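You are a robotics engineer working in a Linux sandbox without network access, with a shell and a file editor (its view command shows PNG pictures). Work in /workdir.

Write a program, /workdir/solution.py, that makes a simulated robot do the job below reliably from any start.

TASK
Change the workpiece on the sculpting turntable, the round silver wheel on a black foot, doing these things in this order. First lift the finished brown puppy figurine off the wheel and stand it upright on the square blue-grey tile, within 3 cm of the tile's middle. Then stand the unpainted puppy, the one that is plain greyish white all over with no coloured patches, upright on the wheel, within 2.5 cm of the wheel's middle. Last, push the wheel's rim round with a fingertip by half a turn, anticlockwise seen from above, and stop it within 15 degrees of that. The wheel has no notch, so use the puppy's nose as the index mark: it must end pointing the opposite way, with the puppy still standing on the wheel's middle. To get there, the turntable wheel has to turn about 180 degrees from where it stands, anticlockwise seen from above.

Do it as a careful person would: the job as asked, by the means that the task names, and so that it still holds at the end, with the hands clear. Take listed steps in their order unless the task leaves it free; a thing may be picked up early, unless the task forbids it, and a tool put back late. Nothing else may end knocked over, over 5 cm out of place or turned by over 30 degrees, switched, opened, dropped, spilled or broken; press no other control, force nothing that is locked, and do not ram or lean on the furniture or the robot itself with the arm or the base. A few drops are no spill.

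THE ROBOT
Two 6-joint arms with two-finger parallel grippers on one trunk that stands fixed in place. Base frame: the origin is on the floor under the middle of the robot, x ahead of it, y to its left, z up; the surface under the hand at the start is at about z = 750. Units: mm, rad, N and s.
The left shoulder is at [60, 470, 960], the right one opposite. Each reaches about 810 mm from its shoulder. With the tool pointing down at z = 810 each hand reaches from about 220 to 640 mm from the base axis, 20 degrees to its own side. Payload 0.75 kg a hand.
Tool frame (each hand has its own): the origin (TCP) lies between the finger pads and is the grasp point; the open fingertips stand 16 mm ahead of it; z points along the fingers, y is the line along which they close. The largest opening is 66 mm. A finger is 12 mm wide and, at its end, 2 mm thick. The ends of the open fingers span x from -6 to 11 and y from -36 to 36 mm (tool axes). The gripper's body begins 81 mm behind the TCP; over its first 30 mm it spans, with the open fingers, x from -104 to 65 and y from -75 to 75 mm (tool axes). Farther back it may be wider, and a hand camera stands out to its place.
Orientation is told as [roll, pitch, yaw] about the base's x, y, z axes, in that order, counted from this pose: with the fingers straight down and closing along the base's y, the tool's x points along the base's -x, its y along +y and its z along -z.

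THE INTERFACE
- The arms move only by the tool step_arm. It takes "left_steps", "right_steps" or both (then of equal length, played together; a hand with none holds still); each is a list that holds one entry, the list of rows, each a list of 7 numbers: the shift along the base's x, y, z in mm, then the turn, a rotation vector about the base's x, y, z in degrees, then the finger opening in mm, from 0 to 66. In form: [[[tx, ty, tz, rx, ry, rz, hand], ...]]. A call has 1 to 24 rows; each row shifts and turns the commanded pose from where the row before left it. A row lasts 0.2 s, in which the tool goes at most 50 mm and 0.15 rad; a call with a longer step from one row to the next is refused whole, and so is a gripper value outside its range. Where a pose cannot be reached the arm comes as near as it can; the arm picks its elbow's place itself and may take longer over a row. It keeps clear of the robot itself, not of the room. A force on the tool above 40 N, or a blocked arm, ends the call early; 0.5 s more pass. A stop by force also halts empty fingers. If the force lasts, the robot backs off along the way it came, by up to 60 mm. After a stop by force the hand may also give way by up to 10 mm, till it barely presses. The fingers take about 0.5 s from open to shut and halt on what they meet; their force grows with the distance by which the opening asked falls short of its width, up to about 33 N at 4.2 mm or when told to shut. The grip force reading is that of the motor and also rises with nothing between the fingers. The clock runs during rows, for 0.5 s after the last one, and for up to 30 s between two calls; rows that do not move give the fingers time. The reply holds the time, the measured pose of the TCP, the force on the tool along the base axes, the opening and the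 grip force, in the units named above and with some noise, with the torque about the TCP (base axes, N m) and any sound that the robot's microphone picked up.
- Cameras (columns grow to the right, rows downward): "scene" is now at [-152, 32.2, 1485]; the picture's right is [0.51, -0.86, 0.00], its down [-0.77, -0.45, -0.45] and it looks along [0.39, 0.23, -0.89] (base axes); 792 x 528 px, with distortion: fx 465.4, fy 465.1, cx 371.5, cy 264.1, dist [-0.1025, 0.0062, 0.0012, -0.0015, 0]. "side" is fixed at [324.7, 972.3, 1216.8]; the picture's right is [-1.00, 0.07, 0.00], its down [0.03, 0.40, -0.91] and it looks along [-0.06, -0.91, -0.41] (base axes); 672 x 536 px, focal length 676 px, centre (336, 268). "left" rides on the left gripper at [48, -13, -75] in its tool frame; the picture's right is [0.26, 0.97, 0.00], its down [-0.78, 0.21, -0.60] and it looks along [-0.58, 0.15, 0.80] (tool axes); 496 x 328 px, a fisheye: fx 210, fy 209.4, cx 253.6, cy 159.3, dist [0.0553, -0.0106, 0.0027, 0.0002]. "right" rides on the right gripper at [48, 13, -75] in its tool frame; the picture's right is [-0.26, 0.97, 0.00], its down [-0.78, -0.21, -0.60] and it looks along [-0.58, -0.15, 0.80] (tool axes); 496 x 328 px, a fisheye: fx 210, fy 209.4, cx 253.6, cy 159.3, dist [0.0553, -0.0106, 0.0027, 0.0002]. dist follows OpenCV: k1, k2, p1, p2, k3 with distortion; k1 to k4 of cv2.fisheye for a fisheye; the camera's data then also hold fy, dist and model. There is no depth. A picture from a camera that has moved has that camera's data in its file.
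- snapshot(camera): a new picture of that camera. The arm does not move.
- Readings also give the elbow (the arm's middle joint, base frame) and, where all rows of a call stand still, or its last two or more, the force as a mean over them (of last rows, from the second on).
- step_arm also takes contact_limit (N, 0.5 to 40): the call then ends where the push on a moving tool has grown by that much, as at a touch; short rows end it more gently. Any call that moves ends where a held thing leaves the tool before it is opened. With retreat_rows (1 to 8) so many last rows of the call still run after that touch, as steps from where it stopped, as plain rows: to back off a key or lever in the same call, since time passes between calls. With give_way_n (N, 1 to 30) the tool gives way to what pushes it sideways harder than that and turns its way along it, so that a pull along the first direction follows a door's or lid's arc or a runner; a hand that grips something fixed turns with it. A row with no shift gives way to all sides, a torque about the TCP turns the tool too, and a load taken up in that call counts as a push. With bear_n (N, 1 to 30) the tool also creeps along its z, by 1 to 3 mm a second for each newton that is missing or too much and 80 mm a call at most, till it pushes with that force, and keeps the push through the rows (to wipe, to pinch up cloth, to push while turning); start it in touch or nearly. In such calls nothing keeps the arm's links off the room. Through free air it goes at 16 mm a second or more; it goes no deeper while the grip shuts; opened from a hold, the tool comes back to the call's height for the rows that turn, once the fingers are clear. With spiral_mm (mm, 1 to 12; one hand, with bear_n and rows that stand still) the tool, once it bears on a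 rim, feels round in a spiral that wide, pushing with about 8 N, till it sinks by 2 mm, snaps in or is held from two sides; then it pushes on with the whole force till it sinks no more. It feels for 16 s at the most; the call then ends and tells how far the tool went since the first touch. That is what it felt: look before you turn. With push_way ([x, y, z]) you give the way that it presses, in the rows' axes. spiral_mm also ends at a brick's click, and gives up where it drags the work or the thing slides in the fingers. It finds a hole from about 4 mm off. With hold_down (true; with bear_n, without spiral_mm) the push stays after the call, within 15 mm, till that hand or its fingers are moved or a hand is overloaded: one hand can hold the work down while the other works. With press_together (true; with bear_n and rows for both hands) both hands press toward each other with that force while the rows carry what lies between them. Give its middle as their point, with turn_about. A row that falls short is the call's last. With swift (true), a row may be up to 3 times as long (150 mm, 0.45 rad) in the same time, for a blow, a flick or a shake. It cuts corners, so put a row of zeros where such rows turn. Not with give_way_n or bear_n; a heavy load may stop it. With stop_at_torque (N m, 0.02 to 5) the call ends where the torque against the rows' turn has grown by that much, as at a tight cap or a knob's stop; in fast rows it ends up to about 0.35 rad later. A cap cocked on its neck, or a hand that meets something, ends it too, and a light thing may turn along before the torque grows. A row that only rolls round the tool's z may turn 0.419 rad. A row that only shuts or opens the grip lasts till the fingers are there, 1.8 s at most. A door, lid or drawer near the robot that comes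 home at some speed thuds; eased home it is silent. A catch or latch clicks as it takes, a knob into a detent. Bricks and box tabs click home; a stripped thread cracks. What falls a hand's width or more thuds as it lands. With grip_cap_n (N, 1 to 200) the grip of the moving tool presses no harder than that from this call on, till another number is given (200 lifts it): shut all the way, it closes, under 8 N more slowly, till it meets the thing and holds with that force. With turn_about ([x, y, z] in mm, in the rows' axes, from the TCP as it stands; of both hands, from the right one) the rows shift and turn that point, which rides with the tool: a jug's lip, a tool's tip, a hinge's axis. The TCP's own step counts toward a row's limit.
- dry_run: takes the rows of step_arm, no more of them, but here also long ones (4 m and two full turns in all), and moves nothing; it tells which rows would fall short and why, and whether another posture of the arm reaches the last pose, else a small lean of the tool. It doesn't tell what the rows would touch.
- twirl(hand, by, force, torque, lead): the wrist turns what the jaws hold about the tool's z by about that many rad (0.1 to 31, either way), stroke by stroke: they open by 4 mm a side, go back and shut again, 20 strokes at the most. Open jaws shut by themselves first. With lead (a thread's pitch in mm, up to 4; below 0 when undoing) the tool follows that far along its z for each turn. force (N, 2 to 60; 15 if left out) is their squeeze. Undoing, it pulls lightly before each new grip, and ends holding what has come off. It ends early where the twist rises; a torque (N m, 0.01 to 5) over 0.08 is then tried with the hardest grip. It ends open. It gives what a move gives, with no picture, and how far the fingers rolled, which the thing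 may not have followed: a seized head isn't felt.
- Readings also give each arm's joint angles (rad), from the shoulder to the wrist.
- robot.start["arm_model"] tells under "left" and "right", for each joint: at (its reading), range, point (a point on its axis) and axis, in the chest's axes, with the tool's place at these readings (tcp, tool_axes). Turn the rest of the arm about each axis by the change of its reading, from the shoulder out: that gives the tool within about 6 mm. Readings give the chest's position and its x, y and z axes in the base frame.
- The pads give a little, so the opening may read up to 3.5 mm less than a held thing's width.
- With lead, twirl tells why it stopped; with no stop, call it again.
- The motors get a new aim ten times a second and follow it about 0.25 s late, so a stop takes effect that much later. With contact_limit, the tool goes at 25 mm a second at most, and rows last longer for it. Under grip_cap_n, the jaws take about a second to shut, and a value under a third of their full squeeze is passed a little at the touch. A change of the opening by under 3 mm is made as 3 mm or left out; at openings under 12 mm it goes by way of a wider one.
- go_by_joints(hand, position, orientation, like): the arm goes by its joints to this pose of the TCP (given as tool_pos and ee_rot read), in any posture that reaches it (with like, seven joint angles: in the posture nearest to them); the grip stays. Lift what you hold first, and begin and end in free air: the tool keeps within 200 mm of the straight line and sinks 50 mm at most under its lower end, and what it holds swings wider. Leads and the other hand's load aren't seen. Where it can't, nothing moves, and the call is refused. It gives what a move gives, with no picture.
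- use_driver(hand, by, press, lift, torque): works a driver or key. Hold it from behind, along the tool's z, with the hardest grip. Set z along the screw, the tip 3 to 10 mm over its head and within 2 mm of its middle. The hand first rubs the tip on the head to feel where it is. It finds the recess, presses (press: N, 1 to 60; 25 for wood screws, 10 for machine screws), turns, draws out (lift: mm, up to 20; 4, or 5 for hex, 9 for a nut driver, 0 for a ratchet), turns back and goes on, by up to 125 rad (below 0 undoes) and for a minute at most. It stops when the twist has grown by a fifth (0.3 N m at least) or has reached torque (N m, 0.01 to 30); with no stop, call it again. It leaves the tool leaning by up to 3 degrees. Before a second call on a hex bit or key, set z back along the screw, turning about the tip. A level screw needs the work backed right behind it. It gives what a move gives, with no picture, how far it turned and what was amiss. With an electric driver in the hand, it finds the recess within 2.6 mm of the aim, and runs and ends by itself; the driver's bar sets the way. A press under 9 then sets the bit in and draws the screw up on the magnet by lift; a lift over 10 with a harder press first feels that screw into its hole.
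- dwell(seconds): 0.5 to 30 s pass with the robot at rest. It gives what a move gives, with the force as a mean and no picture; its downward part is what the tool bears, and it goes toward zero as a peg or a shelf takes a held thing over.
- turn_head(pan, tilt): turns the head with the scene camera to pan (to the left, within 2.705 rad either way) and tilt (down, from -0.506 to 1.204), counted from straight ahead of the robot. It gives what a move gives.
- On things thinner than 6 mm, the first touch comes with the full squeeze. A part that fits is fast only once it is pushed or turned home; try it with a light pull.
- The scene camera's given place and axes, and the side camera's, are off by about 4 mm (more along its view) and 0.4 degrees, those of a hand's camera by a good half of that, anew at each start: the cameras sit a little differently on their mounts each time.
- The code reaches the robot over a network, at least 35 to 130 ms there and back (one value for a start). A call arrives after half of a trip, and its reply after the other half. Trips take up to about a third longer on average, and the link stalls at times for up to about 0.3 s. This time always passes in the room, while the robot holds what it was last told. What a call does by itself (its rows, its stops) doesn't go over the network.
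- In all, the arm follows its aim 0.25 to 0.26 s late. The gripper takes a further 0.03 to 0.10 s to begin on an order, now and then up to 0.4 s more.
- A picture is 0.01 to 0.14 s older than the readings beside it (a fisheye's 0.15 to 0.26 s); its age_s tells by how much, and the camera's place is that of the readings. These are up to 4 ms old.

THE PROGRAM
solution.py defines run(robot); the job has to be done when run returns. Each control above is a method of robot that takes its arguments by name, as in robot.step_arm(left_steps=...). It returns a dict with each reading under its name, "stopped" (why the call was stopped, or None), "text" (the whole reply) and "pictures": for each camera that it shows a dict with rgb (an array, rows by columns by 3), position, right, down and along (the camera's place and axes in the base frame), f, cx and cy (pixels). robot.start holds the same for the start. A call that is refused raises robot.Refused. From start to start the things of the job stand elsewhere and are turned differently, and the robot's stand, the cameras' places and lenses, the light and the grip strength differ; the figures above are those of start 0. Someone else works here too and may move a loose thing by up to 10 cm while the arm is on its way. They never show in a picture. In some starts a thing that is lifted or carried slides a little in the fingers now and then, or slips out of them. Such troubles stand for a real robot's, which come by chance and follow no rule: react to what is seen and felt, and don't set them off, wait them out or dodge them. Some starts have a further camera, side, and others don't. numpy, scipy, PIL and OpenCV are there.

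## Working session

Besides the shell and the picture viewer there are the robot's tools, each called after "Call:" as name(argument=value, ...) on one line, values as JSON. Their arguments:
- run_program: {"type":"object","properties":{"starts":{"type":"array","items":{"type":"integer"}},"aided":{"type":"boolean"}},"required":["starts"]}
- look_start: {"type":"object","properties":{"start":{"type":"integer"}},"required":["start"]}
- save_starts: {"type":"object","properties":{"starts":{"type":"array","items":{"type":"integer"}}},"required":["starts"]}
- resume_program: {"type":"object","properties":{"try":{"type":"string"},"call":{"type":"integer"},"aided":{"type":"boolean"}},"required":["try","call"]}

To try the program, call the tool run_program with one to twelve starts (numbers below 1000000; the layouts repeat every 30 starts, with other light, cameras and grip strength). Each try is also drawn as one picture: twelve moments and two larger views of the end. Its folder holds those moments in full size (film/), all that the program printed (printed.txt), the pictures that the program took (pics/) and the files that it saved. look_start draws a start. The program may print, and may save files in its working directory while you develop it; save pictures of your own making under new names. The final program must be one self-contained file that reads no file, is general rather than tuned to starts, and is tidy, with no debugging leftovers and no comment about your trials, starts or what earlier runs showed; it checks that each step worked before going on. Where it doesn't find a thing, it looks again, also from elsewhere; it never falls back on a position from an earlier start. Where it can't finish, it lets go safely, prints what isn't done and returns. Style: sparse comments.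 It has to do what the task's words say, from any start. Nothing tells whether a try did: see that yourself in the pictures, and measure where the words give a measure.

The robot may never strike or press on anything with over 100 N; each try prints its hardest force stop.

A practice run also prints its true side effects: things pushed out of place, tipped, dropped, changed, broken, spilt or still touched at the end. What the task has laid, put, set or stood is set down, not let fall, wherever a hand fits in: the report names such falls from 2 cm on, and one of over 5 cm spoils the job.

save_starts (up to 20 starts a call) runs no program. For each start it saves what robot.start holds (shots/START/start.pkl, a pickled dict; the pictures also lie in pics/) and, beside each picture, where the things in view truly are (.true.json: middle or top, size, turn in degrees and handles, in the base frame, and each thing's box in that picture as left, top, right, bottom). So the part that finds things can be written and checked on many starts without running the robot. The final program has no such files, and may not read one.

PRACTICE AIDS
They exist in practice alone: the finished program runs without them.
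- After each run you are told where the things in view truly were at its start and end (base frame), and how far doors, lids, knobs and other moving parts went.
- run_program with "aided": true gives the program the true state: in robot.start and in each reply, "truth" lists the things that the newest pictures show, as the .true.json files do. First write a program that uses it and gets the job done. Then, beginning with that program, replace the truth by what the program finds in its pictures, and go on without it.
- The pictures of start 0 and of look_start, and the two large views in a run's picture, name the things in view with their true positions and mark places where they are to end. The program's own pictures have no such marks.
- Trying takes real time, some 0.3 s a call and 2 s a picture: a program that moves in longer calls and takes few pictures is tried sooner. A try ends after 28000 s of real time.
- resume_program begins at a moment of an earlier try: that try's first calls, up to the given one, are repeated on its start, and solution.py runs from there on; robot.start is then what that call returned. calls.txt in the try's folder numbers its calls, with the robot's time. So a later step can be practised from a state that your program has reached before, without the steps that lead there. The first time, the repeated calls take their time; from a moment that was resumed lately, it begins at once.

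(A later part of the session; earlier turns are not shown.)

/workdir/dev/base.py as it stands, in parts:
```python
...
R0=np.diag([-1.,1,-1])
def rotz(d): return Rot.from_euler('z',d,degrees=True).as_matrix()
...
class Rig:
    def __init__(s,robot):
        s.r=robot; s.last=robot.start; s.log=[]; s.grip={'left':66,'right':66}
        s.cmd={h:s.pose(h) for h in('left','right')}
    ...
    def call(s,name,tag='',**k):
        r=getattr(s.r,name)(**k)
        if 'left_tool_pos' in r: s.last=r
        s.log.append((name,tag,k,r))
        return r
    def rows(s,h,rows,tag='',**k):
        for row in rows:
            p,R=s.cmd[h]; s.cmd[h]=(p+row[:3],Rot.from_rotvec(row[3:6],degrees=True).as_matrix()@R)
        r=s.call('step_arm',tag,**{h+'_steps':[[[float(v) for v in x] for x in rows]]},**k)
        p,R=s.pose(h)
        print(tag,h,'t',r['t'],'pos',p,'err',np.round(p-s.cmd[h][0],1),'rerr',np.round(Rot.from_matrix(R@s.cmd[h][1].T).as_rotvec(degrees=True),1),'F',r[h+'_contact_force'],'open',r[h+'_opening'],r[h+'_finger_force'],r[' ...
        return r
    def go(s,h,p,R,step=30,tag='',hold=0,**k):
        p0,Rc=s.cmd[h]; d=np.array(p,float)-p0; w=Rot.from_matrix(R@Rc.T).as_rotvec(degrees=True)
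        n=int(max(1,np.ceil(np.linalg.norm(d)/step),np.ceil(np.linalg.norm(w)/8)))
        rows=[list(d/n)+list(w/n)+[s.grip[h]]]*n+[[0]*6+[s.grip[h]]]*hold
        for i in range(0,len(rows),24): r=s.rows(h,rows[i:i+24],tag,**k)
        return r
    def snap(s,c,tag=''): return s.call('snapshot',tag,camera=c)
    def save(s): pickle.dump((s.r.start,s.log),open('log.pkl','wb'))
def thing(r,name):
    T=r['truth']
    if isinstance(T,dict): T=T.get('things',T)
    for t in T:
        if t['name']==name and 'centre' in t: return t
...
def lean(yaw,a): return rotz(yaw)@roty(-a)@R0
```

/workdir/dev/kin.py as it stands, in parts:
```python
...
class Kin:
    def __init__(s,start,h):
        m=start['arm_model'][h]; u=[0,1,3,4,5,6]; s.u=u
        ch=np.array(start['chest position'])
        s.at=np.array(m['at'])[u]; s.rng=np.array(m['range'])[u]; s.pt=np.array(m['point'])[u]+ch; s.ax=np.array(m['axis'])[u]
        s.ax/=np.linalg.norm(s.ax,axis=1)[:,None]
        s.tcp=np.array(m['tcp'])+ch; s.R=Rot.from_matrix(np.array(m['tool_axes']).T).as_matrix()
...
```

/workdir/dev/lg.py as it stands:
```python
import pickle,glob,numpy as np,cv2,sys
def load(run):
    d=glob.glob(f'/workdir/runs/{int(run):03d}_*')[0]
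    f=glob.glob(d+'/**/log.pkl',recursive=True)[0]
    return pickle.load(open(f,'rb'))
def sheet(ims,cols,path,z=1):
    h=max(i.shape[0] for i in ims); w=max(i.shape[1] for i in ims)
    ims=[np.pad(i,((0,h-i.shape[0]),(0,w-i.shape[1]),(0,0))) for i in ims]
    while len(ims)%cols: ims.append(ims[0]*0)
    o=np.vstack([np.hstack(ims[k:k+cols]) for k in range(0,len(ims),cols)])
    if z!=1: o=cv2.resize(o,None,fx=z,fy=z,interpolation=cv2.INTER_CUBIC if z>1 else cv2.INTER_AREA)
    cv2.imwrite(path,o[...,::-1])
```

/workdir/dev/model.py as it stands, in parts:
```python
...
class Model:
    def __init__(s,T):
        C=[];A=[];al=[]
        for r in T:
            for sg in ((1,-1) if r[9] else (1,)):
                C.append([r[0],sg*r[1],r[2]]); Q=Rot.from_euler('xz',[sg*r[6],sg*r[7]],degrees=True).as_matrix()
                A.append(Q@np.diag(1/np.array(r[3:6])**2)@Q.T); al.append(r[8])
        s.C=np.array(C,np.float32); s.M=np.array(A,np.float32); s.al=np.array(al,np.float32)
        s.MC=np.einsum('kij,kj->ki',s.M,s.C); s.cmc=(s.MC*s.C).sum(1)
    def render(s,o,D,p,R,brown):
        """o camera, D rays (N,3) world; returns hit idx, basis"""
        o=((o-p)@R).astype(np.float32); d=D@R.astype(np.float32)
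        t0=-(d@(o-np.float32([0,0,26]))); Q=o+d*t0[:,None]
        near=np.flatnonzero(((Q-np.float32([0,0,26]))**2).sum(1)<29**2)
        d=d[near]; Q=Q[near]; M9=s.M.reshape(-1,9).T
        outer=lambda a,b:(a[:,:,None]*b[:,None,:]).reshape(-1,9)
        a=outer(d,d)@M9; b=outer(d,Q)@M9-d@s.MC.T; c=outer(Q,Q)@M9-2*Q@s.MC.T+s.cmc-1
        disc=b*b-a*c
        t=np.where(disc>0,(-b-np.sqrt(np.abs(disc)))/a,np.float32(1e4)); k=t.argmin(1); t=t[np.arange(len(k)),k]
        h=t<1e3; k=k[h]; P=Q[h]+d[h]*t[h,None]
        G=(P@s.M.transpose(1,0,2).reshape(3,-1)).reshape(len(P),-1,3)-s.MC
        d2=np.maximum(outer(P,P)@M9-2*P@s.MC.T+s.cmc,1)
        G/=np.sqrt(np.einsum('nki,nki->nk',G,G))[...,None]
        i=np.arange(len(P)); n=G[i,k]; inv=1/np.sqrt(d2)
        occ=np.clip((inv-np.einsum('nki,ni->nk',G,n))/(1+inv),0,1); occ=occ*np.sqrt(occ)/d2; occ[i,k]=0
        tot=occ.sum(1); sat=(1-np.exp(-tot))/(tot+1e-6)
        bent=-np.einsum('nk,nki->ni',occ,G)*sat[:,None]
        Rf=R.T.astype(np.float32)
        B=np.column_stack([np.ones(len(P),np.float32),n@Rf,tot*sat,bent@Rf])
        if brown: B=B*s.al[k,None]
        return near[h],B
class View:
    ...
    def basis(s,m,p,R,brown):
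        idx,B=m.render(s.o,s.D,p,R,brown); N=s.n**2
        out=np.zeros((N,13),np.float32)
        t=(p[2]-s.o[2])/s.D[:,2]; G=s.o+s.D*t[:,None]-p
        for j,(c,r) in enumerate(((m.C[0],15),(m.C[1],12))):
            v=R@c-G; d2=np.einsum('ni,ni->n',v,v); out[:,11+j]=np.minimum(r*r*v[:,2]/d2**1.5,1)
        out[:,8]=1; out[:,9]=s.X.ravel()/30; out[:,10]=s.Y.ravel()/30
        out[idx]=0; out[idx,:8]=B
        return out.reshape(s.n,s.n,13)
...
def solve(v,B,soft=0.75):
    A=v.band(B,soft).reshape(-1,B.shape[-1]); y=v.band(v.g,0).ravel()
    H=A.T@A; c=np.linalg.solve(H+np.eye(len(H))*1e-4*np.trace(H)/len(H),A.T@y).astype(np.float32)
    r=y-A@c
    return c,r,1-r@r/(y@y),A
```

View /workdir/dev/a.png

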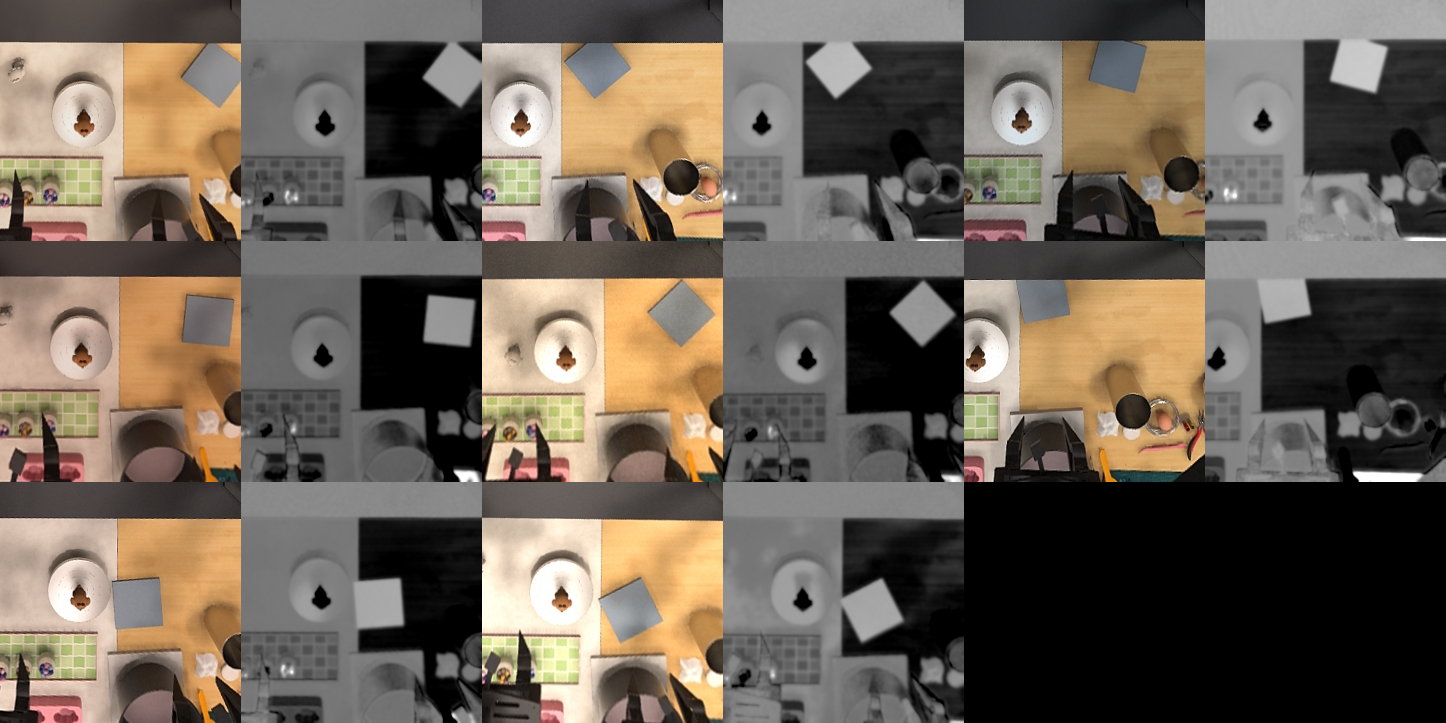

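```bash
cd /workdir/dev; cat > see.py <<'E'
"""Swap the puppy figurine on the sculpting turntable and push the wheel round by half a turn."""
from dataclasses import dataclass

import cv2
import numpy as np
from scipy.optimize import least_squares
from scipy.spatial.transform import Rotation

# Lengths are in mm and angles in degrees, in the base frame; joint angles are in rad.
TABLE_Z = 750.0
TILE_Z, TILE_HALF = TABLE_Z + 6, 60.0
WHEEL_Z, WHEEL_R, GROOVES = TABLE_Z + 41, 75.0, (20.0, 35.0, 50.0)
STAND_X, STAND_Z = 190.0, 836.0  # front edge and top of the robot's own stand
WORK_MIDDLE, WORK_HALF = np.array([420.0, 0.0]), (260.0, 560.0)
UP = np.array([0.0, 0.0, 1.0])

# The figurine as ellipsoids (x: nose, y: ears, z: up from its foot):
# middle, half axes, roll, yaw, log shade of the brown one. Parts off the middle come in pairs.
PUPPY_PARTS = [
#PARTS
]
PUPPY_MIDDLE = np.array([0.0, 0.0, 28.0])
PUPPY_RADIUS = 32.0
USUAL_LIGHT = np.float32([0, 0, 0, 0, 0.1, -0.3, 0, 0, -0.1, 0, 0, -0.2])


def turn(axis, degrees):
    return Rotation.from_euler(axis, degrees, degrees=True).as_matrix()


def rotation(vector):
    return cv2.Rodrigues(np.radians(np.asarray(vector, float)))[0]


def rotation_vector(matrix):
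    return Rotation.from_matrix(matrix).as_rotvec(degrees=True)


def wrap(degrees):
    return (degrees + 180) % 360 - 180


def bearing(v):
    return float(np.degrees(np.arctan2(v[1], v[0])))


def direction(degrees):
    a = np.radians(degrees)
    return np.stack([np.cos(a), np.sin(a), np.zeros_like(a)], -1)


def apart(a, b):
    return float(np.hypot(a[0] - b[0], a[1] - b[1]))


def blur(image, sigma):
    return cv2.GaussianBlur(image, (0, 0), sigma)


def disc(radius):
    n = 2 * int(round(radius)) + 1
    return cv2.getStructuringElement(cv2.MORPH_ELLIPSE, (n, n))


def correlate(image, kernel):
    return cv2.filter2D(image, -1, np.float32(kernel), borderType=cv2.BORDER_CONSTANT)


def peak(score):
    return np.unravel_index(np.argmax(score), score.shape)


class Picture:
    """A picture with its camera; `clear` marks the pixels that the fingers do not hide."""

    def __init__(self, data):
        self.rgb = np.float32(data["rgb"])
        self.log = np.log(self.rgb[..., 1] + 25)
        self.position = np.array(data["position"], float)
        self.axes = Rotation.from_matrix(np.array([data["right"], data["down"], data["along"]]).T).as_matrix()
        self.focal = np.array([data["f"], data.get("fy", data["f"])])
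        self.centre = np.array([data["cx"], data["cy"]])
        self.lens = np.array(data.get("dist", np.zeros(5)), float)
        self.on_hand = data.get("model") == "fisheye"
        self.clear = 1 - np.float32(self._black_parts())

    def _black_parts(self):
        bright = blur(self.rgb, 1).max(-1)
        dark = np.uint8(bright < 0.3 * np.percentile(bright, 90))
        _, labels, stats, _ = cv2.connectedComponentsWithStats(cv2.morphologyEx(dark, cv2.MORPH_OPEN, disc(2)))
        large = stats[:, cv2.CC_STAT_AREA] > 1500
        large[0] = False
        return cv2.dilate(np.uint8(large[labels]), disc(3))

    def project(self, points):
        q, k = (points - self.position) @ self.axes, self.lens
        if self.on_hand:
            r = np.hypot(q[..., 0], q[..., 1]) + 1e-9
            t = np.arctan2(r, q[..., 2])
            flat = q[..., :2] * (t * np.polyval([*k[3::-1], 1], t * t) / r)[..., None]
        else:
            x, y = np.moveaxis(np.clip(q[..., :2] / np.maximum(q[..., 2:], 1), -1.4, 1.4), -1, 0)
            r2 = x * x + y * y
            g = 1 + r2 * (k[0] + r2 * (k[1] + r2 * k[4]))
            flat = np.stack([x * g + 2 * k[2] * x * y + k[3] * (r2 + 2 * x * x),
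                             y * g + 2 * k[3] * x * y + k[2] * (r2 + 2 * y * y)], -1)
        return flat * self.focal + self.centre

    def sample(self, image, points):
        """The image's values at a grid of points in space, and which of them are in plain view."""
        uv = np.float32(self.project(points))
        values = cv2.remap(image, uv, None, cv2.INTER_CUBIC, borderMode=cv2.BORDER_REPLICATE)
        seen = cv2.remap(self.clear, uv, None, cv2.INTER_LINEAR) > 0.99
        if self.position[2] > STAND_Z:
            share = (STAND_Z - points[..., 2]) / (self.position[2] - points[..., 2])
            seen &= points[..., 0] + share * (self.position[0] - points[..., 0]) > STAND_X
        return values, np.float32(seen)

    def mm_per_pixel(self, point):
        return np.linalg.norm(point - self.position) / self.focal[0]


def level_grid(middle, z, half, step):
    x, y = (np.arange(-(h // step), h // step + 1) * step for h in np.broadcast_to(half, 2))
    x, y = np.meshgrid(middle[0] + x, middle[1] + y, indexing="ij")
    return np.dstack([x, y, np.full_like(x, z, float)])


def tint(rgb):
    """Log blue and log green against red."""
    return np.log((rgb[..., [2, 1]] + 4).clip(1) / (rgb[..., :1] + 4).clip(1))


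def find_tile(picture, near=None):
    """The middle of the bluest grey patch if that is a square of the tile's size, else None."""
    step = 2.0
    grid = level_grid(WORK_MIDDLE, TILE_Z, WORK_HALF, step) if near is None else level_grid(near, TILE_Z, 200, step)
    rgb, seen = picture.sample(blur(picture.rgb, 1), grid)
    blue, green = np.moveaxis(tint(blur(rgb, 0.8)), -1, 0)
    grey = (np.abs(blue) < 0.45) & (np.abs(green - blue / 2) < 0.1) & (seen > 0)
    bluest = cv2.erode(np.float32(np.where(grey, blue, -9)), disc(12 / step)).max()
    votes = np.where(grey & (blue > bluest - 0.09), seen, -seen)
    offsets = level_grid((0, 0), 0, 104, step)
    pull = 0 if near is None else 0.3 * np.linalg.norm(grid[..., :2] - near[:2], axis=-1)
    fits = []
    for angle in range(0, 90, 3):
        out = np.abs(offsets @ turn("z", angle)).max(-1) - TILE_HALF
        kernel = np.where(out < 0, 1.0, np.where(out < 12, -1.0, 0.0))
        score = correlate(votes, kernel) - pull
        fits.append((score.max(), peak(score), kernel))
    _, at, kernel = max(fits, key=lambda fit: fit[0])
    inside, border = ([correlate(m, part)[at] for m in (votes, seen)] for part in (kernel > 0, kernel < 0))
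    if inside[1] < 0.25 * (kernel > 0).sum() or border[1] < 0.25 * (kernel < 0).sum():
        return None
    return grid[at] if inside[0] > 0.55 * inside[1] and border[0] < -0.75 * border[1] else None


def find_wheel(picture, near=None):
    """The middle of the wheel's top from the edge of its rim, or None."""
    step = 1.5
    grid = level_grid(WORK_MIDDLE, WHEEL_Z, WORK_HALF, step) if near is None else level_grid(near, WHEEL_Z, 200, step)
    image, seen = picture.sample(picture.log, grid)
    gx, gy = np.gradient(blur(image, 0.9))
    weight = seen / (gx * gx + gy * gy + 0.012 ** 2)
    x, y, _ = np.moveaxis(level_grid((0, 0), 0, 84, step), -1, 0)
    ring = np.exp(-0.5 * ((np.hypot(x, y) - WHEEL_R) / 1.5) ** 2)
    ring, twice = ring / ring.sum(), 2 * np.arctan2(y, x)
    score = (correlate((gx * gx - gy * gy) * weight, ring * np.cos(twice))
             + correlate(2 * gx * gy * weight, ring * np.sin(twice)))
    at = peak(score)
    return (grid[at], score[at])


def fit_wheel(picture, near):
    """The middle of the wheel's top as a hand camera sees it, from the grooves in it, or None."""
    fine = blur(picture.log, 0.7)
    lines = np.clip(cv2.morphologyEx(fine, cv2.MORPH_BLACKHAT, disc(2)), 0, 0.08)
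    lines -= blur(lines, 3)
    radius = np.linalg.norm(level_grid((0, 0), 0, 56, 1.0), axis=-1)
    rings = sum(np.exp(-0.5 * (radius - r) ** 2) for r in GROOVES)
    fits = []
    for z in WHEEL_Z + np.arange(-15, 16, 5):
        grid = level_grid(near, z, 95, 1.0)
        score = correlate(np.multiply(*picture.sample(lines, grid)), rings)
        fits.append((score.max(), grid[peak(score)]))
    start = max(fits, key=lambda fit: fit[0])[1]

    spokes = np.tile(direction(np.arange(0, 360, 4.0)), (len(GROOVES), 1))
    radii = np.repeat(GROOVES, 90)
    pose = np.r_[start, 0, 0]
    for width in (3.0, 2.0, 1.5):
        across = np.linspace(-width, width, 25)
        points = pose[:3] + (spokes[:, None] * (radii[:, None] + across)[..., None]) @ rotation([*pose[3:], 0]).T
        values, seen = picture.sample(lines, points)
        values = cv2.blur(values, (1, 3))
        best = values.argmax(1)
        used = (seen.min(1) > 0) & (values.max(1) > 0.006) & (best > 0) & (best < 24)
        if used.sum() < 40:
            return None
        rays, wanted = points[np.arange(len(best)), best][used] - picture.position, radii[used]
        weights = np.sqrt(np.minimum(values.max(1)[used] / 0.03, 1))

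        def misses(q):
            normal = rotation([*q[3:], 0])[:, 2]
            hits = picture.position + rays * ((q[:3] - picture.position) @ normal / (rays @ normal))[:, None]
            off = (np.linalg.norm(hits - q[:3], axis=1) - wanted) * weights
            return np.r_[off, (q[2] - WHEEL_Z) / 20, q[3:] / 8]

        fit = least_squares(misses, pose, loss="soft_l1", f_scale=0.3)
        pose = fit.x
    return pose, (np.abs(fit.fun[:-3] / weights) < 0.5).sum(), used.sum()


@dataclass
class Pose:
    """Where a puppy is: its foot, its axes, and how much of the picture there the model explains."""
    foot: np.ndarray
    axes: np.ndarray
    fit: float = 0.0

    def at(self, point):
        return self.foot + self.axes @ point

    def moved(self, shift, spin):
        axes = rotation(spin) @ self.axes
        return Pose(self.middle + shift - axes @ PUPPY_MIDDLE, axes)

    @property
    def middle(self):
        return self.at(PUPPY_MIDDLE)

    @property
    def nose(self):
        return bearing(self.axes[:, 0])

    @property
    def tilt(self):
        return float(np.degrees(np.arccos(np.clip(self.axes[2, 2], -1, 1))))


class Figurine:
    """Ray-casts the puppy into terms whose weighted sum gives its look in any soft light."""

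    def __init__(self, parts):
        rows = [(p, side) for p in parts for side in ((1, -1) if p[1] else (1,))]
        self.centres = np.float32([(p[0], side * p[1], p[2]) for p, side in rows])
        scaled = np.array([turn("xz", [side * p[6], side * p[7]]) / p[3:6] for p, side in rows])
        forms = np.float32(scaled @ scaled.transpose(0, 2, 1))
        self.shades = np.float32([p[8] for p, _ in rows])
        self.square = forms.reshape(-1, 9).T
        self.slope = forms.transpose(1, 0, 2).reshape(3, -1)
        self.linear = np.einsum("kij,kj->ki", forms, self.centres)
        self.constant = (self.linear * self.centres).sum(1)

    def _product(self, a, b):
        return (a[:, :, None] * b[:, None]).reshape(-1, 9) @ self.square

    def _level(self, points):
        return self._product(points, points) - 2 * points @ self.linear.T + self.constant

    def cast(self, eye, rays, pose):
        """The rays that hit, and there: 1, shade, normal, occlusion, direction of the occlusion."""
        axes, middle = np.float32(pose.axes), np.float32(PUPPY_MIDDLE)
        eye, rays = np.float32((eye - pose.foot) @ pose.axes), rays @ axes
        points = eye + rays * (rays @ (middle - eye))[:, None]
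        hit = np.flatnonzero(((points - middle) ** 2).sum(1) < PUPPY_RADIUS ** 2)
        rays, points = rays[hit], points[hit]
        a, b = self._product(rays, rays), self._product(rays, points) - rays @ self.linear.T
        root = b * b - a * (self._level(points) - 1)
        depths = np.where(root > 0, (-b - np.sqrt(np.abs(root))) / a, np.float32(1e4))
        points = points + rays * depths.min(1)[:, None]
        keep = (depths.min(1) < 1e3) & (points[:, 2] > 0)
        hit, points, part = hit[keep], points[keep], depths.argmin(1)[keep]
        own = np.arange(len(hit)), part
        away = (points @ self.slope).reshape(len(hit), len(self.shades), 3) - self.linear
        away /= np.sqrt(np.einsum("nki,nki->nk", away, away))[..., None]
        normals = away[own]
        close = 1 / np.sqrt(np.maximum(self._level(points), 1))
        cover = np.clip((close - np.einsum("nki,ni->nk", away, normals)) / (1 + close), 0, 1)
        cover *= np.sqrt(cover) * close * close
        cover[own] = 0
        bent = -np.einsum("nk,nki->ni", cover, away)
        return hit, np.column_stack([np.ones(len(hit), np.float32), self.shades[part], normals @ axes.T,
                                     cover.sum(1), bent @ axes.T])


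FIGURINE = Figurine(PUPPY_PARTS)


class View:
    """A square cut-out of a picture, seen straight toward a point, for matching the figurine."""

    def __init__(self, picture, middle, half, step, brown):
        self.eye, self.step, self.brown = picture.position, step, brown
        self.along = (middle - self.eye) / np.linalg.norm(middle - self.eye)
        down = np.cross(self.along, picture.axes[:, 0])
        self.down = down / np.linalg.norm(down)
        self.right = np.cross(self.down, self.along)
        self.offsets = level_grid((0, 0), 0, half, step)[..., :2]
        self.points = middle + self.offsets @ np.array([self.down, self.right])
        rays = (self.points - self.eye).reshape(-1, 3)
        self.rays = np.float32(rays / np.linalg.norm(rays, axis=1, keepdims=True))
        image, self.seen = picture.sample(picture.log, self.points)
        self.softness = 0.8 * picture.mm_per_pixel(middle)
        self.share = blur(self.seen, 4 / step)[..., None] + 1e-3
        self.detail = self.band(image[..., None], 0)[..., 0]

    def band(self, layers, softness=None):
        softness = self.softness if softness is None else softness
        seen = self.seen[..., None]
        layers = np.atleast_3d(blur(layers, np.hypot(0.8, softness / self.step)))
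        return (layers - np.atleast_3d(blur(layers * seen, 4 / self.step)) / self.share) * seen

    def terms(self, pose):
        """Nine terms for the figurine, two for the slope of the background and one for the shadow."""
        out = np.zeros((len(self.rays), 12), np.float32)
        out[:, 9:11] = self.offsets.reshape(-1, 2) / 30
        floor = min(pose.at(FIGURINE.centres[k])[2] for k in (0, 1)) - 11
        ground = self.rays * np.float32((floor - self.eye[2]) / np.minimum(self.rays[:, 2:], -0.05))
        for k in (0, 1):
            v = np.float32(pose.at(FIGURINE.centres[k]) - self.eye) - ground
            d2 = np.einsum("ni,ni->n", v, v)
            out[:, 11] += 170 * v[:, 2] / (d2 * np.sqrt(d2))
        hit, values = FIGURINE.cast(self.eye, self.rays, pose)
        out[hit] = 0
        out[hit, :9] = values
        out[:, 1] *= self.brown
        return out.reshape(*self.seen.shape, 12)

    def explain(self, pose):
        """Fits the light near the figurine: weights, their terms, what is left and where it counts."""
        terms = self.terms(pose)
        zone = cv2.dilate(np.uint8(terms[..., 0]), disc(4 / self.step)) * self.seen > 0
        a, y = self.band(terms)[zone], self.detail[zone]
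        light = np.linalg.solve(a.T @ a + 0.3 * np.eye(12), a.T @ y + 0.3 * USUAL_LIGHT).astype(np.float32)
        return light, a, y - a @ light, zone
E
python3 - <<'E'
import pickle,numpy as np
tab,data=pickle.load(open('fit1.pkl','rb'))
tab[:,2]+=3
sh=[0,0,0,.4,.4,-1,-1,-.9,-.7,0,0,0]
tab[5,3:6]=2.9; tab[6,3:6]=1.3; tab[6,0]=11.8
pickle.dump(np.column_stack([tab[:,:8],sh]),open('parts.pkl','wb'))
E
cat > mk.py <<'E'
import pickle,numpy as np,types,sys
NAMES='head body ear ear_tip cheek nose eye bow heart arm foot tail'.split()
def parts_text():
    t=pickle.load(open('/workdir/dev/parts.pkl','rb'))
    return '\n'.join('    ('+', '.join(('%.1f'%(v+0.0)) if j not in(6,7) else '%d'%round(v) for j,v in enumerate(r)).replace('-0.0','0.0')+'),  # '+n.replace('_',' ') for r,n in zip(t,NAMES))
def source(*files):
    return '\n\n'.join(open('/workdir/dev/'+f).read() for f in files).replace('#PARTS',parts_text())
def module(*files):
    m=types.ModuleType('S'); sys.modules['S']=m; exec(compile(source(*files),'S','exec'),m.__dict__); return m
E
cat > t2.py <<'E'
import pickle,json,time,mk,numpy as np
from lg import *
S=mk.module('see.py'); np.set_printoptions(precision=1,suppress=True,linewidth=150)
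for i in range(20):
    s=pickle.load(open(f'../shots/{i}/start.pkl','rb')); P=S.Picture(s['pictures']['scene'])
    T={t['name']:t for t in json.load(open(f'../shots/{i}/pics/000_scene.true.json'))['things']}
    t=np.array(T['grey work tile']['centre']); w=np.array(T['turntable wheel']['centre'])+[0,0,5]
    t0=time.time(); a=S.find_tile(P); b,sc=S.find_wheel(P)
    print(i,'tile',None if a is None else (a-t)[:2],'wheel',(b-w)[:2],round(sc,2),round(time.time()-t0,1),end=' | ')
    for h in('left','right'):
        P=S.Picture(s['pictures'][h]); a=S.find_tile(P,t+[10,10,0]) if h=='left' else None; b,sc=S.find_wheel(P,w); f=S.fit_wheel(P,b if sc>.15 else w)
        print(h[0],None if a is None else (a-t)[:2],(b-w)[:2],round(sc,2),None if f is None else (str(f[0]-[*w,0,0]),int(f[1]),int(f[2])),end=' ')
    print()
w=np.array([420,50,791.])
for run in(2,4):
  st,log=load(run)
  for n,t,k,r in log:
    if n=='snapshot' and k['camera'] in('left','right'):
        P=S.Picture(r['pictures'][k['camera']]); b,sc=S.find_wheel(P,w); f=S.fit_wheel(P,w)
        if f is not None and f[1]>30: print(run,k['camera'],P.position,(b-w)[:2],round(sc,2),f[0]-[*w,0,0],f[1:])
E
python3 t2.py
```

```text
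0 tile [13. 12.] wheel [9.5 8.5] 0.75 0.5 | l [-16. -18.] [-10.5 -13.5] 0.43 ('[-13.1 -10.2   8.1  -2.3   2. ]', 121, 135) r None [ 6.  13.5] 0.5 None 
1 tile [-3. -7.] wheel [-4.5 -4. ] 0.66 0.4 | l [  4. -12.] [  1.5 -12. ] 0.52 None r None [1.5 1.5] 0.41 ('[-22.2  38.7  -6.2  -3.5   2.8]', 46, 76) 
2 tile [ 4. -2.] wheel [11.   0.5] 0.73 0.4 | l [ 18. -18.] [  4.5 -19.5] 0.38 ('[  4.7 -22.7  -5.6  -4.1   0.3]', 54, 73) r None [ 13.5 -16.5] 0.61 ('[-12.6 -43.   22.   27.6 -22. ]', 50, 80) 
3 tile [-2. -8.] wheel [ 1.5 -3.5] 0.82 0.4 | l [-2. -4.] [ -4.5 -10.5] 0.6 ('[ 13.1 -28.2   1.3   5.3   3. ]', 43, 76) r None [-4.5 -4.5] 0.34 ('[-28.4  45.1  -9.3  -1.    1.8]', 36, 70) 
4 tile [-3.  2.] wheel [-1.  6.] 0.7 0.4 | l [ -2. -10.] [ -7.5 -12. ] 0.59 ('[-30.9 -44.1  -9.5   3.9   3.3]', 25, 52) r None [-7.5 -3. ] 0.69 ('[-6.3 -1.7 -0.3  1.   2. ]', 101, 132) 
5 tile [ 5. -5.] wheel [ 2.  -2.5] 0.74 0.4 | l [-24. -16.] [-10.5 -16.5] 0.73 ('[-11.4 -13.4   4.7  -2.9   2.9]', 96, 113) r None [-13.5  13.5] 0.59 ('[-14.5  10.    7.    2.2   1.1]', 122, 140) 
6 tile [ 2. -8.] wheel [ 6.5 -4.5] 0.79 0.4 | l [-30. -16.] [-10.5  -7.5] 0.63 ('[-38.7  -6.3  -3.9 -11.7   0.1]', 23, 50) r None [-16.5 -12. ] 0.62 ('[ -9.1  -8.3 -10.2   2.2   2.8]', 70, 103) 
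7 tile [ 8. -2.] wheel [ 2.  -0.5] 0.8 0.4 | l [ 0. 20.] [-10.5  24. ] 0.56 ('[-8.1 15.6 -8.7  3.2 -0.1]', 137, 159) r None [-3.  -1.5] 0.42 ('[-2.6  4.1 -5.6 -0.7 -2.7]', 105, 120) 
8 tile [-5. -2.] wheel [-4.   0.5] 0.72 0.4 | l [-10.  -4.] [-13.5 -10.5] 0.6 ('[-15.5  -7.1   5.   -1.6   2. ]', 87, 105) r None [10.5  4.5] 0.65 ('[10.   4.5 -1.5  0.7 -0.2]', 75, 92) 
9 tile [2. 1.] wheel [ 3. -1.] 0.73 0.4 | l [10.  0.] [10.5  4.5] 0.47 ('[13.2 -1.7 -5.   0.5 -1.8]', 76, 82) r None [-4.5  6. ] 0.58 ('[-20.6 -49.8  38.7 -14.1   7.9]', 28, 44) 
10 tile [-6. -4.] wheel [-7.  -0.5] 0.83 0.4 | l [-22. -48.] [ 21.  -34.5] 0.29 ('[ 16.  -29.   13.9  -2.7  -1.5]', 96, 120) r None [22.5 -1.5] 0.64 ('[ -7.7 -21.2   2.3  -3.6   4.5]', 26, 43) 
11 tile [3. 4.] wheel [0.5 7. ] 0.83 0.4 | l [ 6. -6.] [ 3.  -7.5] 0.47 ('[ 1.6 -6.8  1.8 -0.1 -2.2]', 138, 149) r None [ 0.  -4.5] 0.68 ('[ 0.1 -4.9 -0.5 -0.  -0.1]', 146, 163) 
12 tile [5. 3.] wheel [5.  7.5] 0.71 0.4 | l [12.  8.] [ 4.5 15. ] 0.48 ('[-18.8  26.3  13.1  -0.8   9.5]', 21, 46) r None [10.5 -3. ] 0.55 ('[12.  -2.1 -5.2  1.6  2. ]', 50, 77) 
13 tile [ -4. -12.] wheel [ -2.5 -11. ] 0.7 0.4 | l [-8. -4.] [ 0.  -4.5] 0.79 ('[-1.1 -2.6  1.9 -0.6  1.1]', 132, 149) r None [168.  -55.5] 0.28 ('[149.2 -42.   -9.2   5.1   0.9]', 32, 42) 
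14 tile [-10.   4.] wheel [-5.5  4. ] 0.81 0.4 | l [-2.  2.] [-10.5   0. ] 0.62 ('[-10.3  -1.4  -1.6  -0.4  -0.2]', 112, 125) r None [ 3. -9.] 0.57 ('[-39.3 -34.   59.4  -6.9  15.9]', 34, 44) 
15 tile [-5. -8.] wheel [-4. -5.] 0.76 0.4 | l [-2.  6.] [3.  7.5] 0.67 ('[ 6.   2.1 -8.1  0.4  0.5]', 107, 135) r None [ 13.5 -30. ] 0.5 ('[ -5.9 -48.3  11.8   1.3   3.8]', 33, 65) 
16 tile [ 0. -5.] wheel [ 2. -2.] 0.63 0.4 | l [0. 2.] [ 7.5 -1.5] 0.49 ('[ 7.6 -2.   1.3  0.8  0.3]', 85, 94) r None [ 13.5 -15. ] 0.57 ('[-25.5 -27.8  24.4   2.4   9.4]', 28, 46) 
17 tile [4. 3.] wheel [8.  4.5] 0.83 0.4 | l [-6.  6.] [4.5 3. ] 0.53 ('[ 5.5  1.3 -1.7  0.1  1.3]', 122, 131) r None [16.5 -7.5] 0.61 ('[  2.6 -37.8   0.1  -5.2   1.3]', 27, 50) 
18 tile [ 4. -2.] wheel [ 3.  -3.5] 0.82 0.4 | l None [-1.5  4.5] 0.53 ('[-32.    1.5  -1.8  -2.7   1.7]', 27, 42) r None [  1.5 -37.5] 0.51 ('[  7.5 -13.6 -19.9  -2.1  -3.7]', 125, 159) 
19 tile [-3.  2.] wheel [-1.   6.5] 0.67 0.4 | l [ -2. -16.] [-6. -3.] 0.4 ('[ -0.7 -16.7   7.   -2.   -1.7]', 111, 118) r None [-12.  12.] 0.65 ('[10.8 44.9  2.5 -0.8  4.3]', 22, 61) 
2 left [368.4  39.2 969.6] [-3.  -4.5] 0.59 [-3.9 -4.3  2.  -1.2  0.7] (np.int64(213), np.int64(220))
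2 left [372.9  76.2 969.6] [-3. -3.] 0.5 [-3.4 -1.7  1.9 -1.   0.5] (np.int64(201), np.int64(210))
2 left [403.8  98.9 970.7] [-1.5 -1.5] 0.56 [-1.4 -0.3  1.7 -0.9 -0.1] (np.int64(205), np.int64(216))
2 left [391.5   9.4 963.3] [-1.5 -6. ] 0.52 [-2.9 -6.3  1.9 -1.3 -0.3] (np.int64(193), np.int64(210))
2 left [429.    2.5 969.1] [ 0.  -7.5] 0.48 [-0.6 -6.9  2.4 -1.8 -0.3] (np.int64(192), np.int64(211))
2 left [455.1  18.1 968.5] [ 0.  -7.5] 0.5 [ 1.1 -6.6  1.9 -1.3 -0.2] (np.int64(182), np.int64(189))
2 left [422.7   1.3 948.4] [-1.5 -7.5] 0.46 [-1.1 -6.8  2.2 -1.  -0.3] (np.int64(195), np.int64(203))
2 right [ 332.8 -171.3  934.2] [-58.5 -37.5] 0.2 [ -9.5   1.2 -10.4  -1.5  -0.1] (np.int64(77), np.int64(80))
4 left [405.2 176.6 869.9] [1.5 4.5] 0.47 [ 1.6  3.5  0.8 -0.  -0.4] (np.int64(185), np.int64(205))
4 left [319.7 132.8 868.5] [-3.  0.] 0.4 [-3.4  0.7  1.4 -0.7 -0. ] (np.int64(177), np.int64(181))
4 left [289.7  37.3 868.5] [-6.  -4.5] 0.34 [-6.7 -2.9 -1.6 -0.8  0.6] (np.int64(181), np.int64(195))
4 left [407.3 127.1 924. ] [1.5 0. ] 0.57 [ 0.4  1.4  1.5 -0.3  0. ] (np.int64(173), np.int64(192))
4 left [406.4 129.3 870.5] [1.5 0. ] 0.3 [ 0.6  2.5  1.8 -0.6 -0.1] (np.int64(183), np.int64(186))
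4 left [403.4 132.8 889. ] [1.5 1.5] 0.31 [ 0.4  2.1  2.3 -0.4 -0.2] (np.int64(185), np.int64(193))
4 right [ 393.3 -307.3  834.7] [-12. -75.] 0.35 [56.3 62.3 14.4  0.1 -0. ] (np.int64(31), np.int64(68))
4 right [369.3  -1.5 899.4] [ 25.5 -94.5] 0.25 [ 2.8  0.3 -3.9 -2.3 -1.8] (np.int64(204), np.int64(210))
4 right [367.9  -3.1 869.4] [ 13.5 -94.5] 0.26 [ 1.3  1.8 -3.6 -2.3 -1.5] (np.int64(187), np.int64(188))
4 right [368.3  -2.1 943.4] [4.5 0. ] 0.35 [ 4.5 -0.7 -1.  -2.1 -2. ] (np.int64(177), np.int64(190))
4 left [282.2  47.5 861.6] [-6. -3.] 0.26 [-49.   30.7  -0.9  -7.    0.2] (np.int64(32), np.int64(50))
```

```bash
cd /workdir; sed -i 's/^        print(tag,h,/        if s.verbose: print(tag,h,/; s/s.r=robot; /s.r=robot; s.verbose=True; /' dev/base.py; cat dev/base.py > solution.py; cat >> solution.py <<'E'
def run(robot):
    g=Rig(robot); g.verbose=False
    c=np.array(thing(robot.start,'turntable wheel')['centre']); w=np.array(thing(robot.start,'unpainted puppy figurine')['centre']); tile=np.array(thing(robot.start,'grey work tile')['centre'])
    g.call('turn_head',pan=0,tilt=0.9)
    g.go('right',[330,-380,980],R0); g.go('left',[330,380,980],R0); g.snap('scene')
    for h,sy in (('left',470),('right',-470)):
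        d=c-[60,sy,0]; rad=np.degrees(np.arctan2(d[1],d[0])); far=np.hypot(*d[:2])
        for dy,le,back,off in [(0,20,110,0),(-45,25,70,0),(-85,25,70,0),(45,25,70,0),(85,25,70,0),(0,35,70,0),(0,10,70,0),(0,20,70,90),(-45,20,60,68),(45,20,60,68)]:
            R=lean(rad+dy,le); p=c+[0,0,40]-back*R[:,2]-off*(rotz(rad+dy)@[1,0,0])
            wr=p-200*R[:,2]-[60,sy,960]; ex=max(0,np.linalg.norm(wr)-575); p=p-ex*1.1*(rotz(rad)@[1,0,0])
            g.go(h,p+[0,0,25],R); g.go(h,p,R,hold=1); g.snap(h,'cal')
        if h=='right':
            for dy in (-60,0,60):
                R=lean(rad+dy,20); p=w+[0,0,10]-55*R[:,2]; g.go(h,p+[0,0,60],R); g.go(h,p,R,hold=1); g.snap(h,'white')
            g.go(h,p+[0,0,80],R)
        g.go(h,[330,sy*.8,980],R0)
    g.save()
E
```

```text
(no output)
```

Call:
run_program(starts=[10,18,6], aided=true)

```text
start 10: the program ran to its end; ended at 91 s after 76 calls; force stops 0; side effects: none; picture: runs/005_start10/film.png
truly, at the start (base frame, mm): brown puppy figurine middle [368.0, 50.0, 817.0], turned 90.0 degrees; grey work tile middle [324.0, 372.0, 753.0], turned 174.0 degrees; unpainted puppy figurine middle [301.0, -136.0, 776.0], turned -82.0 degrees; sculpting turntable top [370.0, 50.0, 791.0], turned 90.0 degrees; turntable wheel middle [370.0, 50.0, 786.0], turned to 0.0 degrees (shut 0.0, open 360.0); steel tool cup middle [470.0, 405.0, 795.0], turned 90.0 degrees; crumpled tissue middle [582.0, 376.0, 760.0]; black saucepan middle [705.0, 179.0, 817.0], turned -36.0 degrees; white tile middle [638.0, 222.0, 755.0], turned 93.0 degrees; sculpting turntable middle [370.0, 50.0, 765.0], turned 90.0 degrees; white clay disc middle [598.0, 433.0, 754.0]; peach clay ball middle [562.0, 510.0, 765.0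]; small wire coil middle [564.0, 508.0, 755.0], turned 90.0 degrees; orange plastic scraper middle [691.0, 368.0, 759.0], turned -167.0 degrees; clay berry pot middle [563.0, -28.0, 775.0], turned 170.0 degrees; spray button middle [749.0, 458.0, 849.0], slid to -0.0 (shut 0.0, open 4.0)
truly, at the end (base frame, mm): brown puppy figurine middle [368.0, 50.0, 817.0], turned 90.0 degrees; grey work tile middle [324.0, 372.0, 753.0], turned 174.0 degrees; unpainted puppy figurine middle [301.0, -136.0, 776.0], turned -82.0 degrees; sculpting turntable top [370.0, 50.0, 791.0], turned 90.0 degrees; turntable wheel middle [370.0, 50.0, 786.0], turned to 0.0 degrees (shut 0.0, open 360.0); steel tool cup middle [470.0, 405.0, 795.0], turned 90.0 degrees; crumpled tissue middle [582.0, 376.0, 760.0]; peach clay ball middle [562.0, 510.0, 765.0]; small wire coil middle [564.0, 508.0, 755.0], turned 90.0 degrees; white clay disc middle [598.0, 433.0, 754.0]; patterned mug middle [470.0, 663.0, 797.0], turned 150.0 degrees; red clay punch middle [578.0, 566.0, 763.0], turned 90.0 degrees; yellow clay punch middle [573.0, 578.0, 763.0], turned 90.0 degrees; small clear box middle [575.0, 572.0, 759.0], turned 125.0 degrees; yellow paint dish middle [645.0, -310.0, 756.0], turned 90.0 degrees; clay flower pot middle [575.0, -140.0, 775.0], turned 90.0 degrees
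truly, parts that move: turntable wheel turns from 0 (shut) to 360 (open) degrees: 0 at the start, 0 to 0 on the way, 0 at the end; spray button slides from 0 (shut) to 4 (open) mm: -0 at the start, -0 to -0 on the way, -0 at the end

start 18: the program ran to its end; ended at 94 s after 76 calls; force stops 0; side effects: none; picture: runs/005_start18/film.png
truly, at the start (base frame, mm): brown puppy figurine middle [418.0, 50.0, 817.0], turned 90.0 degrees; grey work tile middle [490.0, 244.0, 753.0], turned 58.0 degrees; unpainted puppy figurine middle [313.0, -114.0, 776.0], turned 44.0 degrees; sculpting turntable top [420.0, 50.0, 791.0], turned 90.0 degrees; turntable wheel middle [420.0, 50.0, 786.0], turned to 0.0 degrees (shut 0.0, open 360.0); sculpting turntable middle [420.0, 50.0, 765.0], turned 90.0 degrees; clay flower pot middle [625.0, -140.0, 775.0], turned 90.0 degrees; clay pebble pot middle [619.0, -84.0, 775.0], turned 130.0 degrees; clay berry pot middle [613.0, -28.0, 775.0], turned 170.0 degrees; checked drying tray middle [610.0, -40.0, 754.0], turned 90.0 degrees; pink paint dish middle [695.0, -235.0, 756.0], turned 90.0 degrees; yellow paint dish middle [695.0, -310.0, 756.0], turned 90.0 degrees
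truly, at the end (base frame, mm): brown puppy figurine middle [418.0, 50.0, 817.0], turned 90.0 degrees; grey work tile middle [490.0, 244.0, 753.0], turned 58.0 degrees; unpainted puppy figurine middle [313.0, -114.0, 776.0], turned 44.0 degrees; sculpting turntable top [420.0, 50.0, 791.0], turned 90.0 degrees; turntable wheel middle [420.0, 50.0, 786.0], turned to 0.0 degrees (shut 0.0, open 360.0); steel tool cup middle [520.0, 405.0, 795.0], turned 90.0 degrees; crumpled tissue middle [632.0, 376.0, 760.0]; small wire coil middle [614.0, 508.0, 755.0], turned 90.0 degrees; patterned mug middle [520.0, 663.0, 797.0], turned 150.0 degrees; white clay disc middle [648.0, 433.0, 754.0]; sculpting turntable middle [420.0, 50.0, 765.0], turned 90.0 degrees; clay flower pot middle [625.0, -140.0, 775.0], turned 90.0 degrees; yellow paint dish middle [695.0, -310.0, 756.0], turned 90.0 degrees
truly, parts that move: turntable wheel turns from 0 (shut) to 360 (open) degrees: 0 at the start, 0 to 0 on the way, 0 at the end

start 6: the program ran to its end; ended at 92 s after 76 calls; force stops 0; side effects: none; picture: runs/005_start6/film.png
truly, at the start (base frame, mm): brown puppy figurine middle [368.0, 0.0, 817.0], turned 90.0 degrees; grey work tile middle [272.0, 238.0, 753.0], turned 165.0 degrees; unpainted puppy figurine middle [280.0, -217.0, 776.0], turned 142.0 degrees; sculpting turntable top [370.0, 0.0, 791.0], turned 90.0 degrees; turntable wheel middle [370.0, 0.0, 786.0], turned to 0.0 degrees (shut 0.0, open 360.0); sculpting turntable middle [370.0, 0.0, 765.0], turned 90.0 degrees; clay pebble pot middle [569.0, -134.0, 775.0], turned 130.0 degrees; clay berry pot middle [563.0, -78.0, 775.0], turned 170.0 degrees; clay flower pot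 middle [575.0, -190.0, 775.0], turned 90.0 degrees; checked drying tray middle [560.0, -90.0, 754.0], turned 90.0 degrees; steel tool cup middle [470.0, 355.0, 795.0], turned 90.0 degrees
truly, at the end (base frame, mm): brown puppy figurine middle [368.0, 0.0, 817.0], turned 90.0 degrees; grey work tile middle [272.0, 238.0, 753.0], turned 165.0 degrees; unpainted puppy figurine middle [280.0, -217.0, 776.0], turned 142.0 degrees; sculpting turntable top [370.0, 0.0, 791.0], turned 90.0 degrees; turntable wheel middle [370.0, 0.0, 786.0], turned to 0.0 degrees (shut 0.0, open 360.0); steel tool cup middle [470.0, 355.0, 795.0], turned 90.0 degrees; peach clay ball middle [562.0, 460.0, 765.0]; patterned mug middle [470.0, 613.0, 797.0], turned 150.0 degrees; small wire coil middle [564.0, 458.0, 755.0], turned 90.0 degrees; crumpled tissue middle [582.0, 326.0, 760.0]; white clay disc middle [598.0, 383.0, 754.0]; clay flower pot middle [575.0, -190.0, 775.0], turned 90.0 degrees; yellow paint dish middle [645.0, -360.0, 756.0], turned 90.0 degrees; short pink modelling tool middle [644.0, 462.0, 754.0], turned 96.0 degrees; pink paint dish middle [645.0, -285.0, 756.0], turned 90.0 degrees; clay pebble pot middle [569.0, -134.0, 775.0], turned 130.0 degrees
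truly, parts that move: turntable wheel turns from 0 (shut) to 360 (open) degrees: 0 at the start, 0 to 0 on the way, 0 at the end
```

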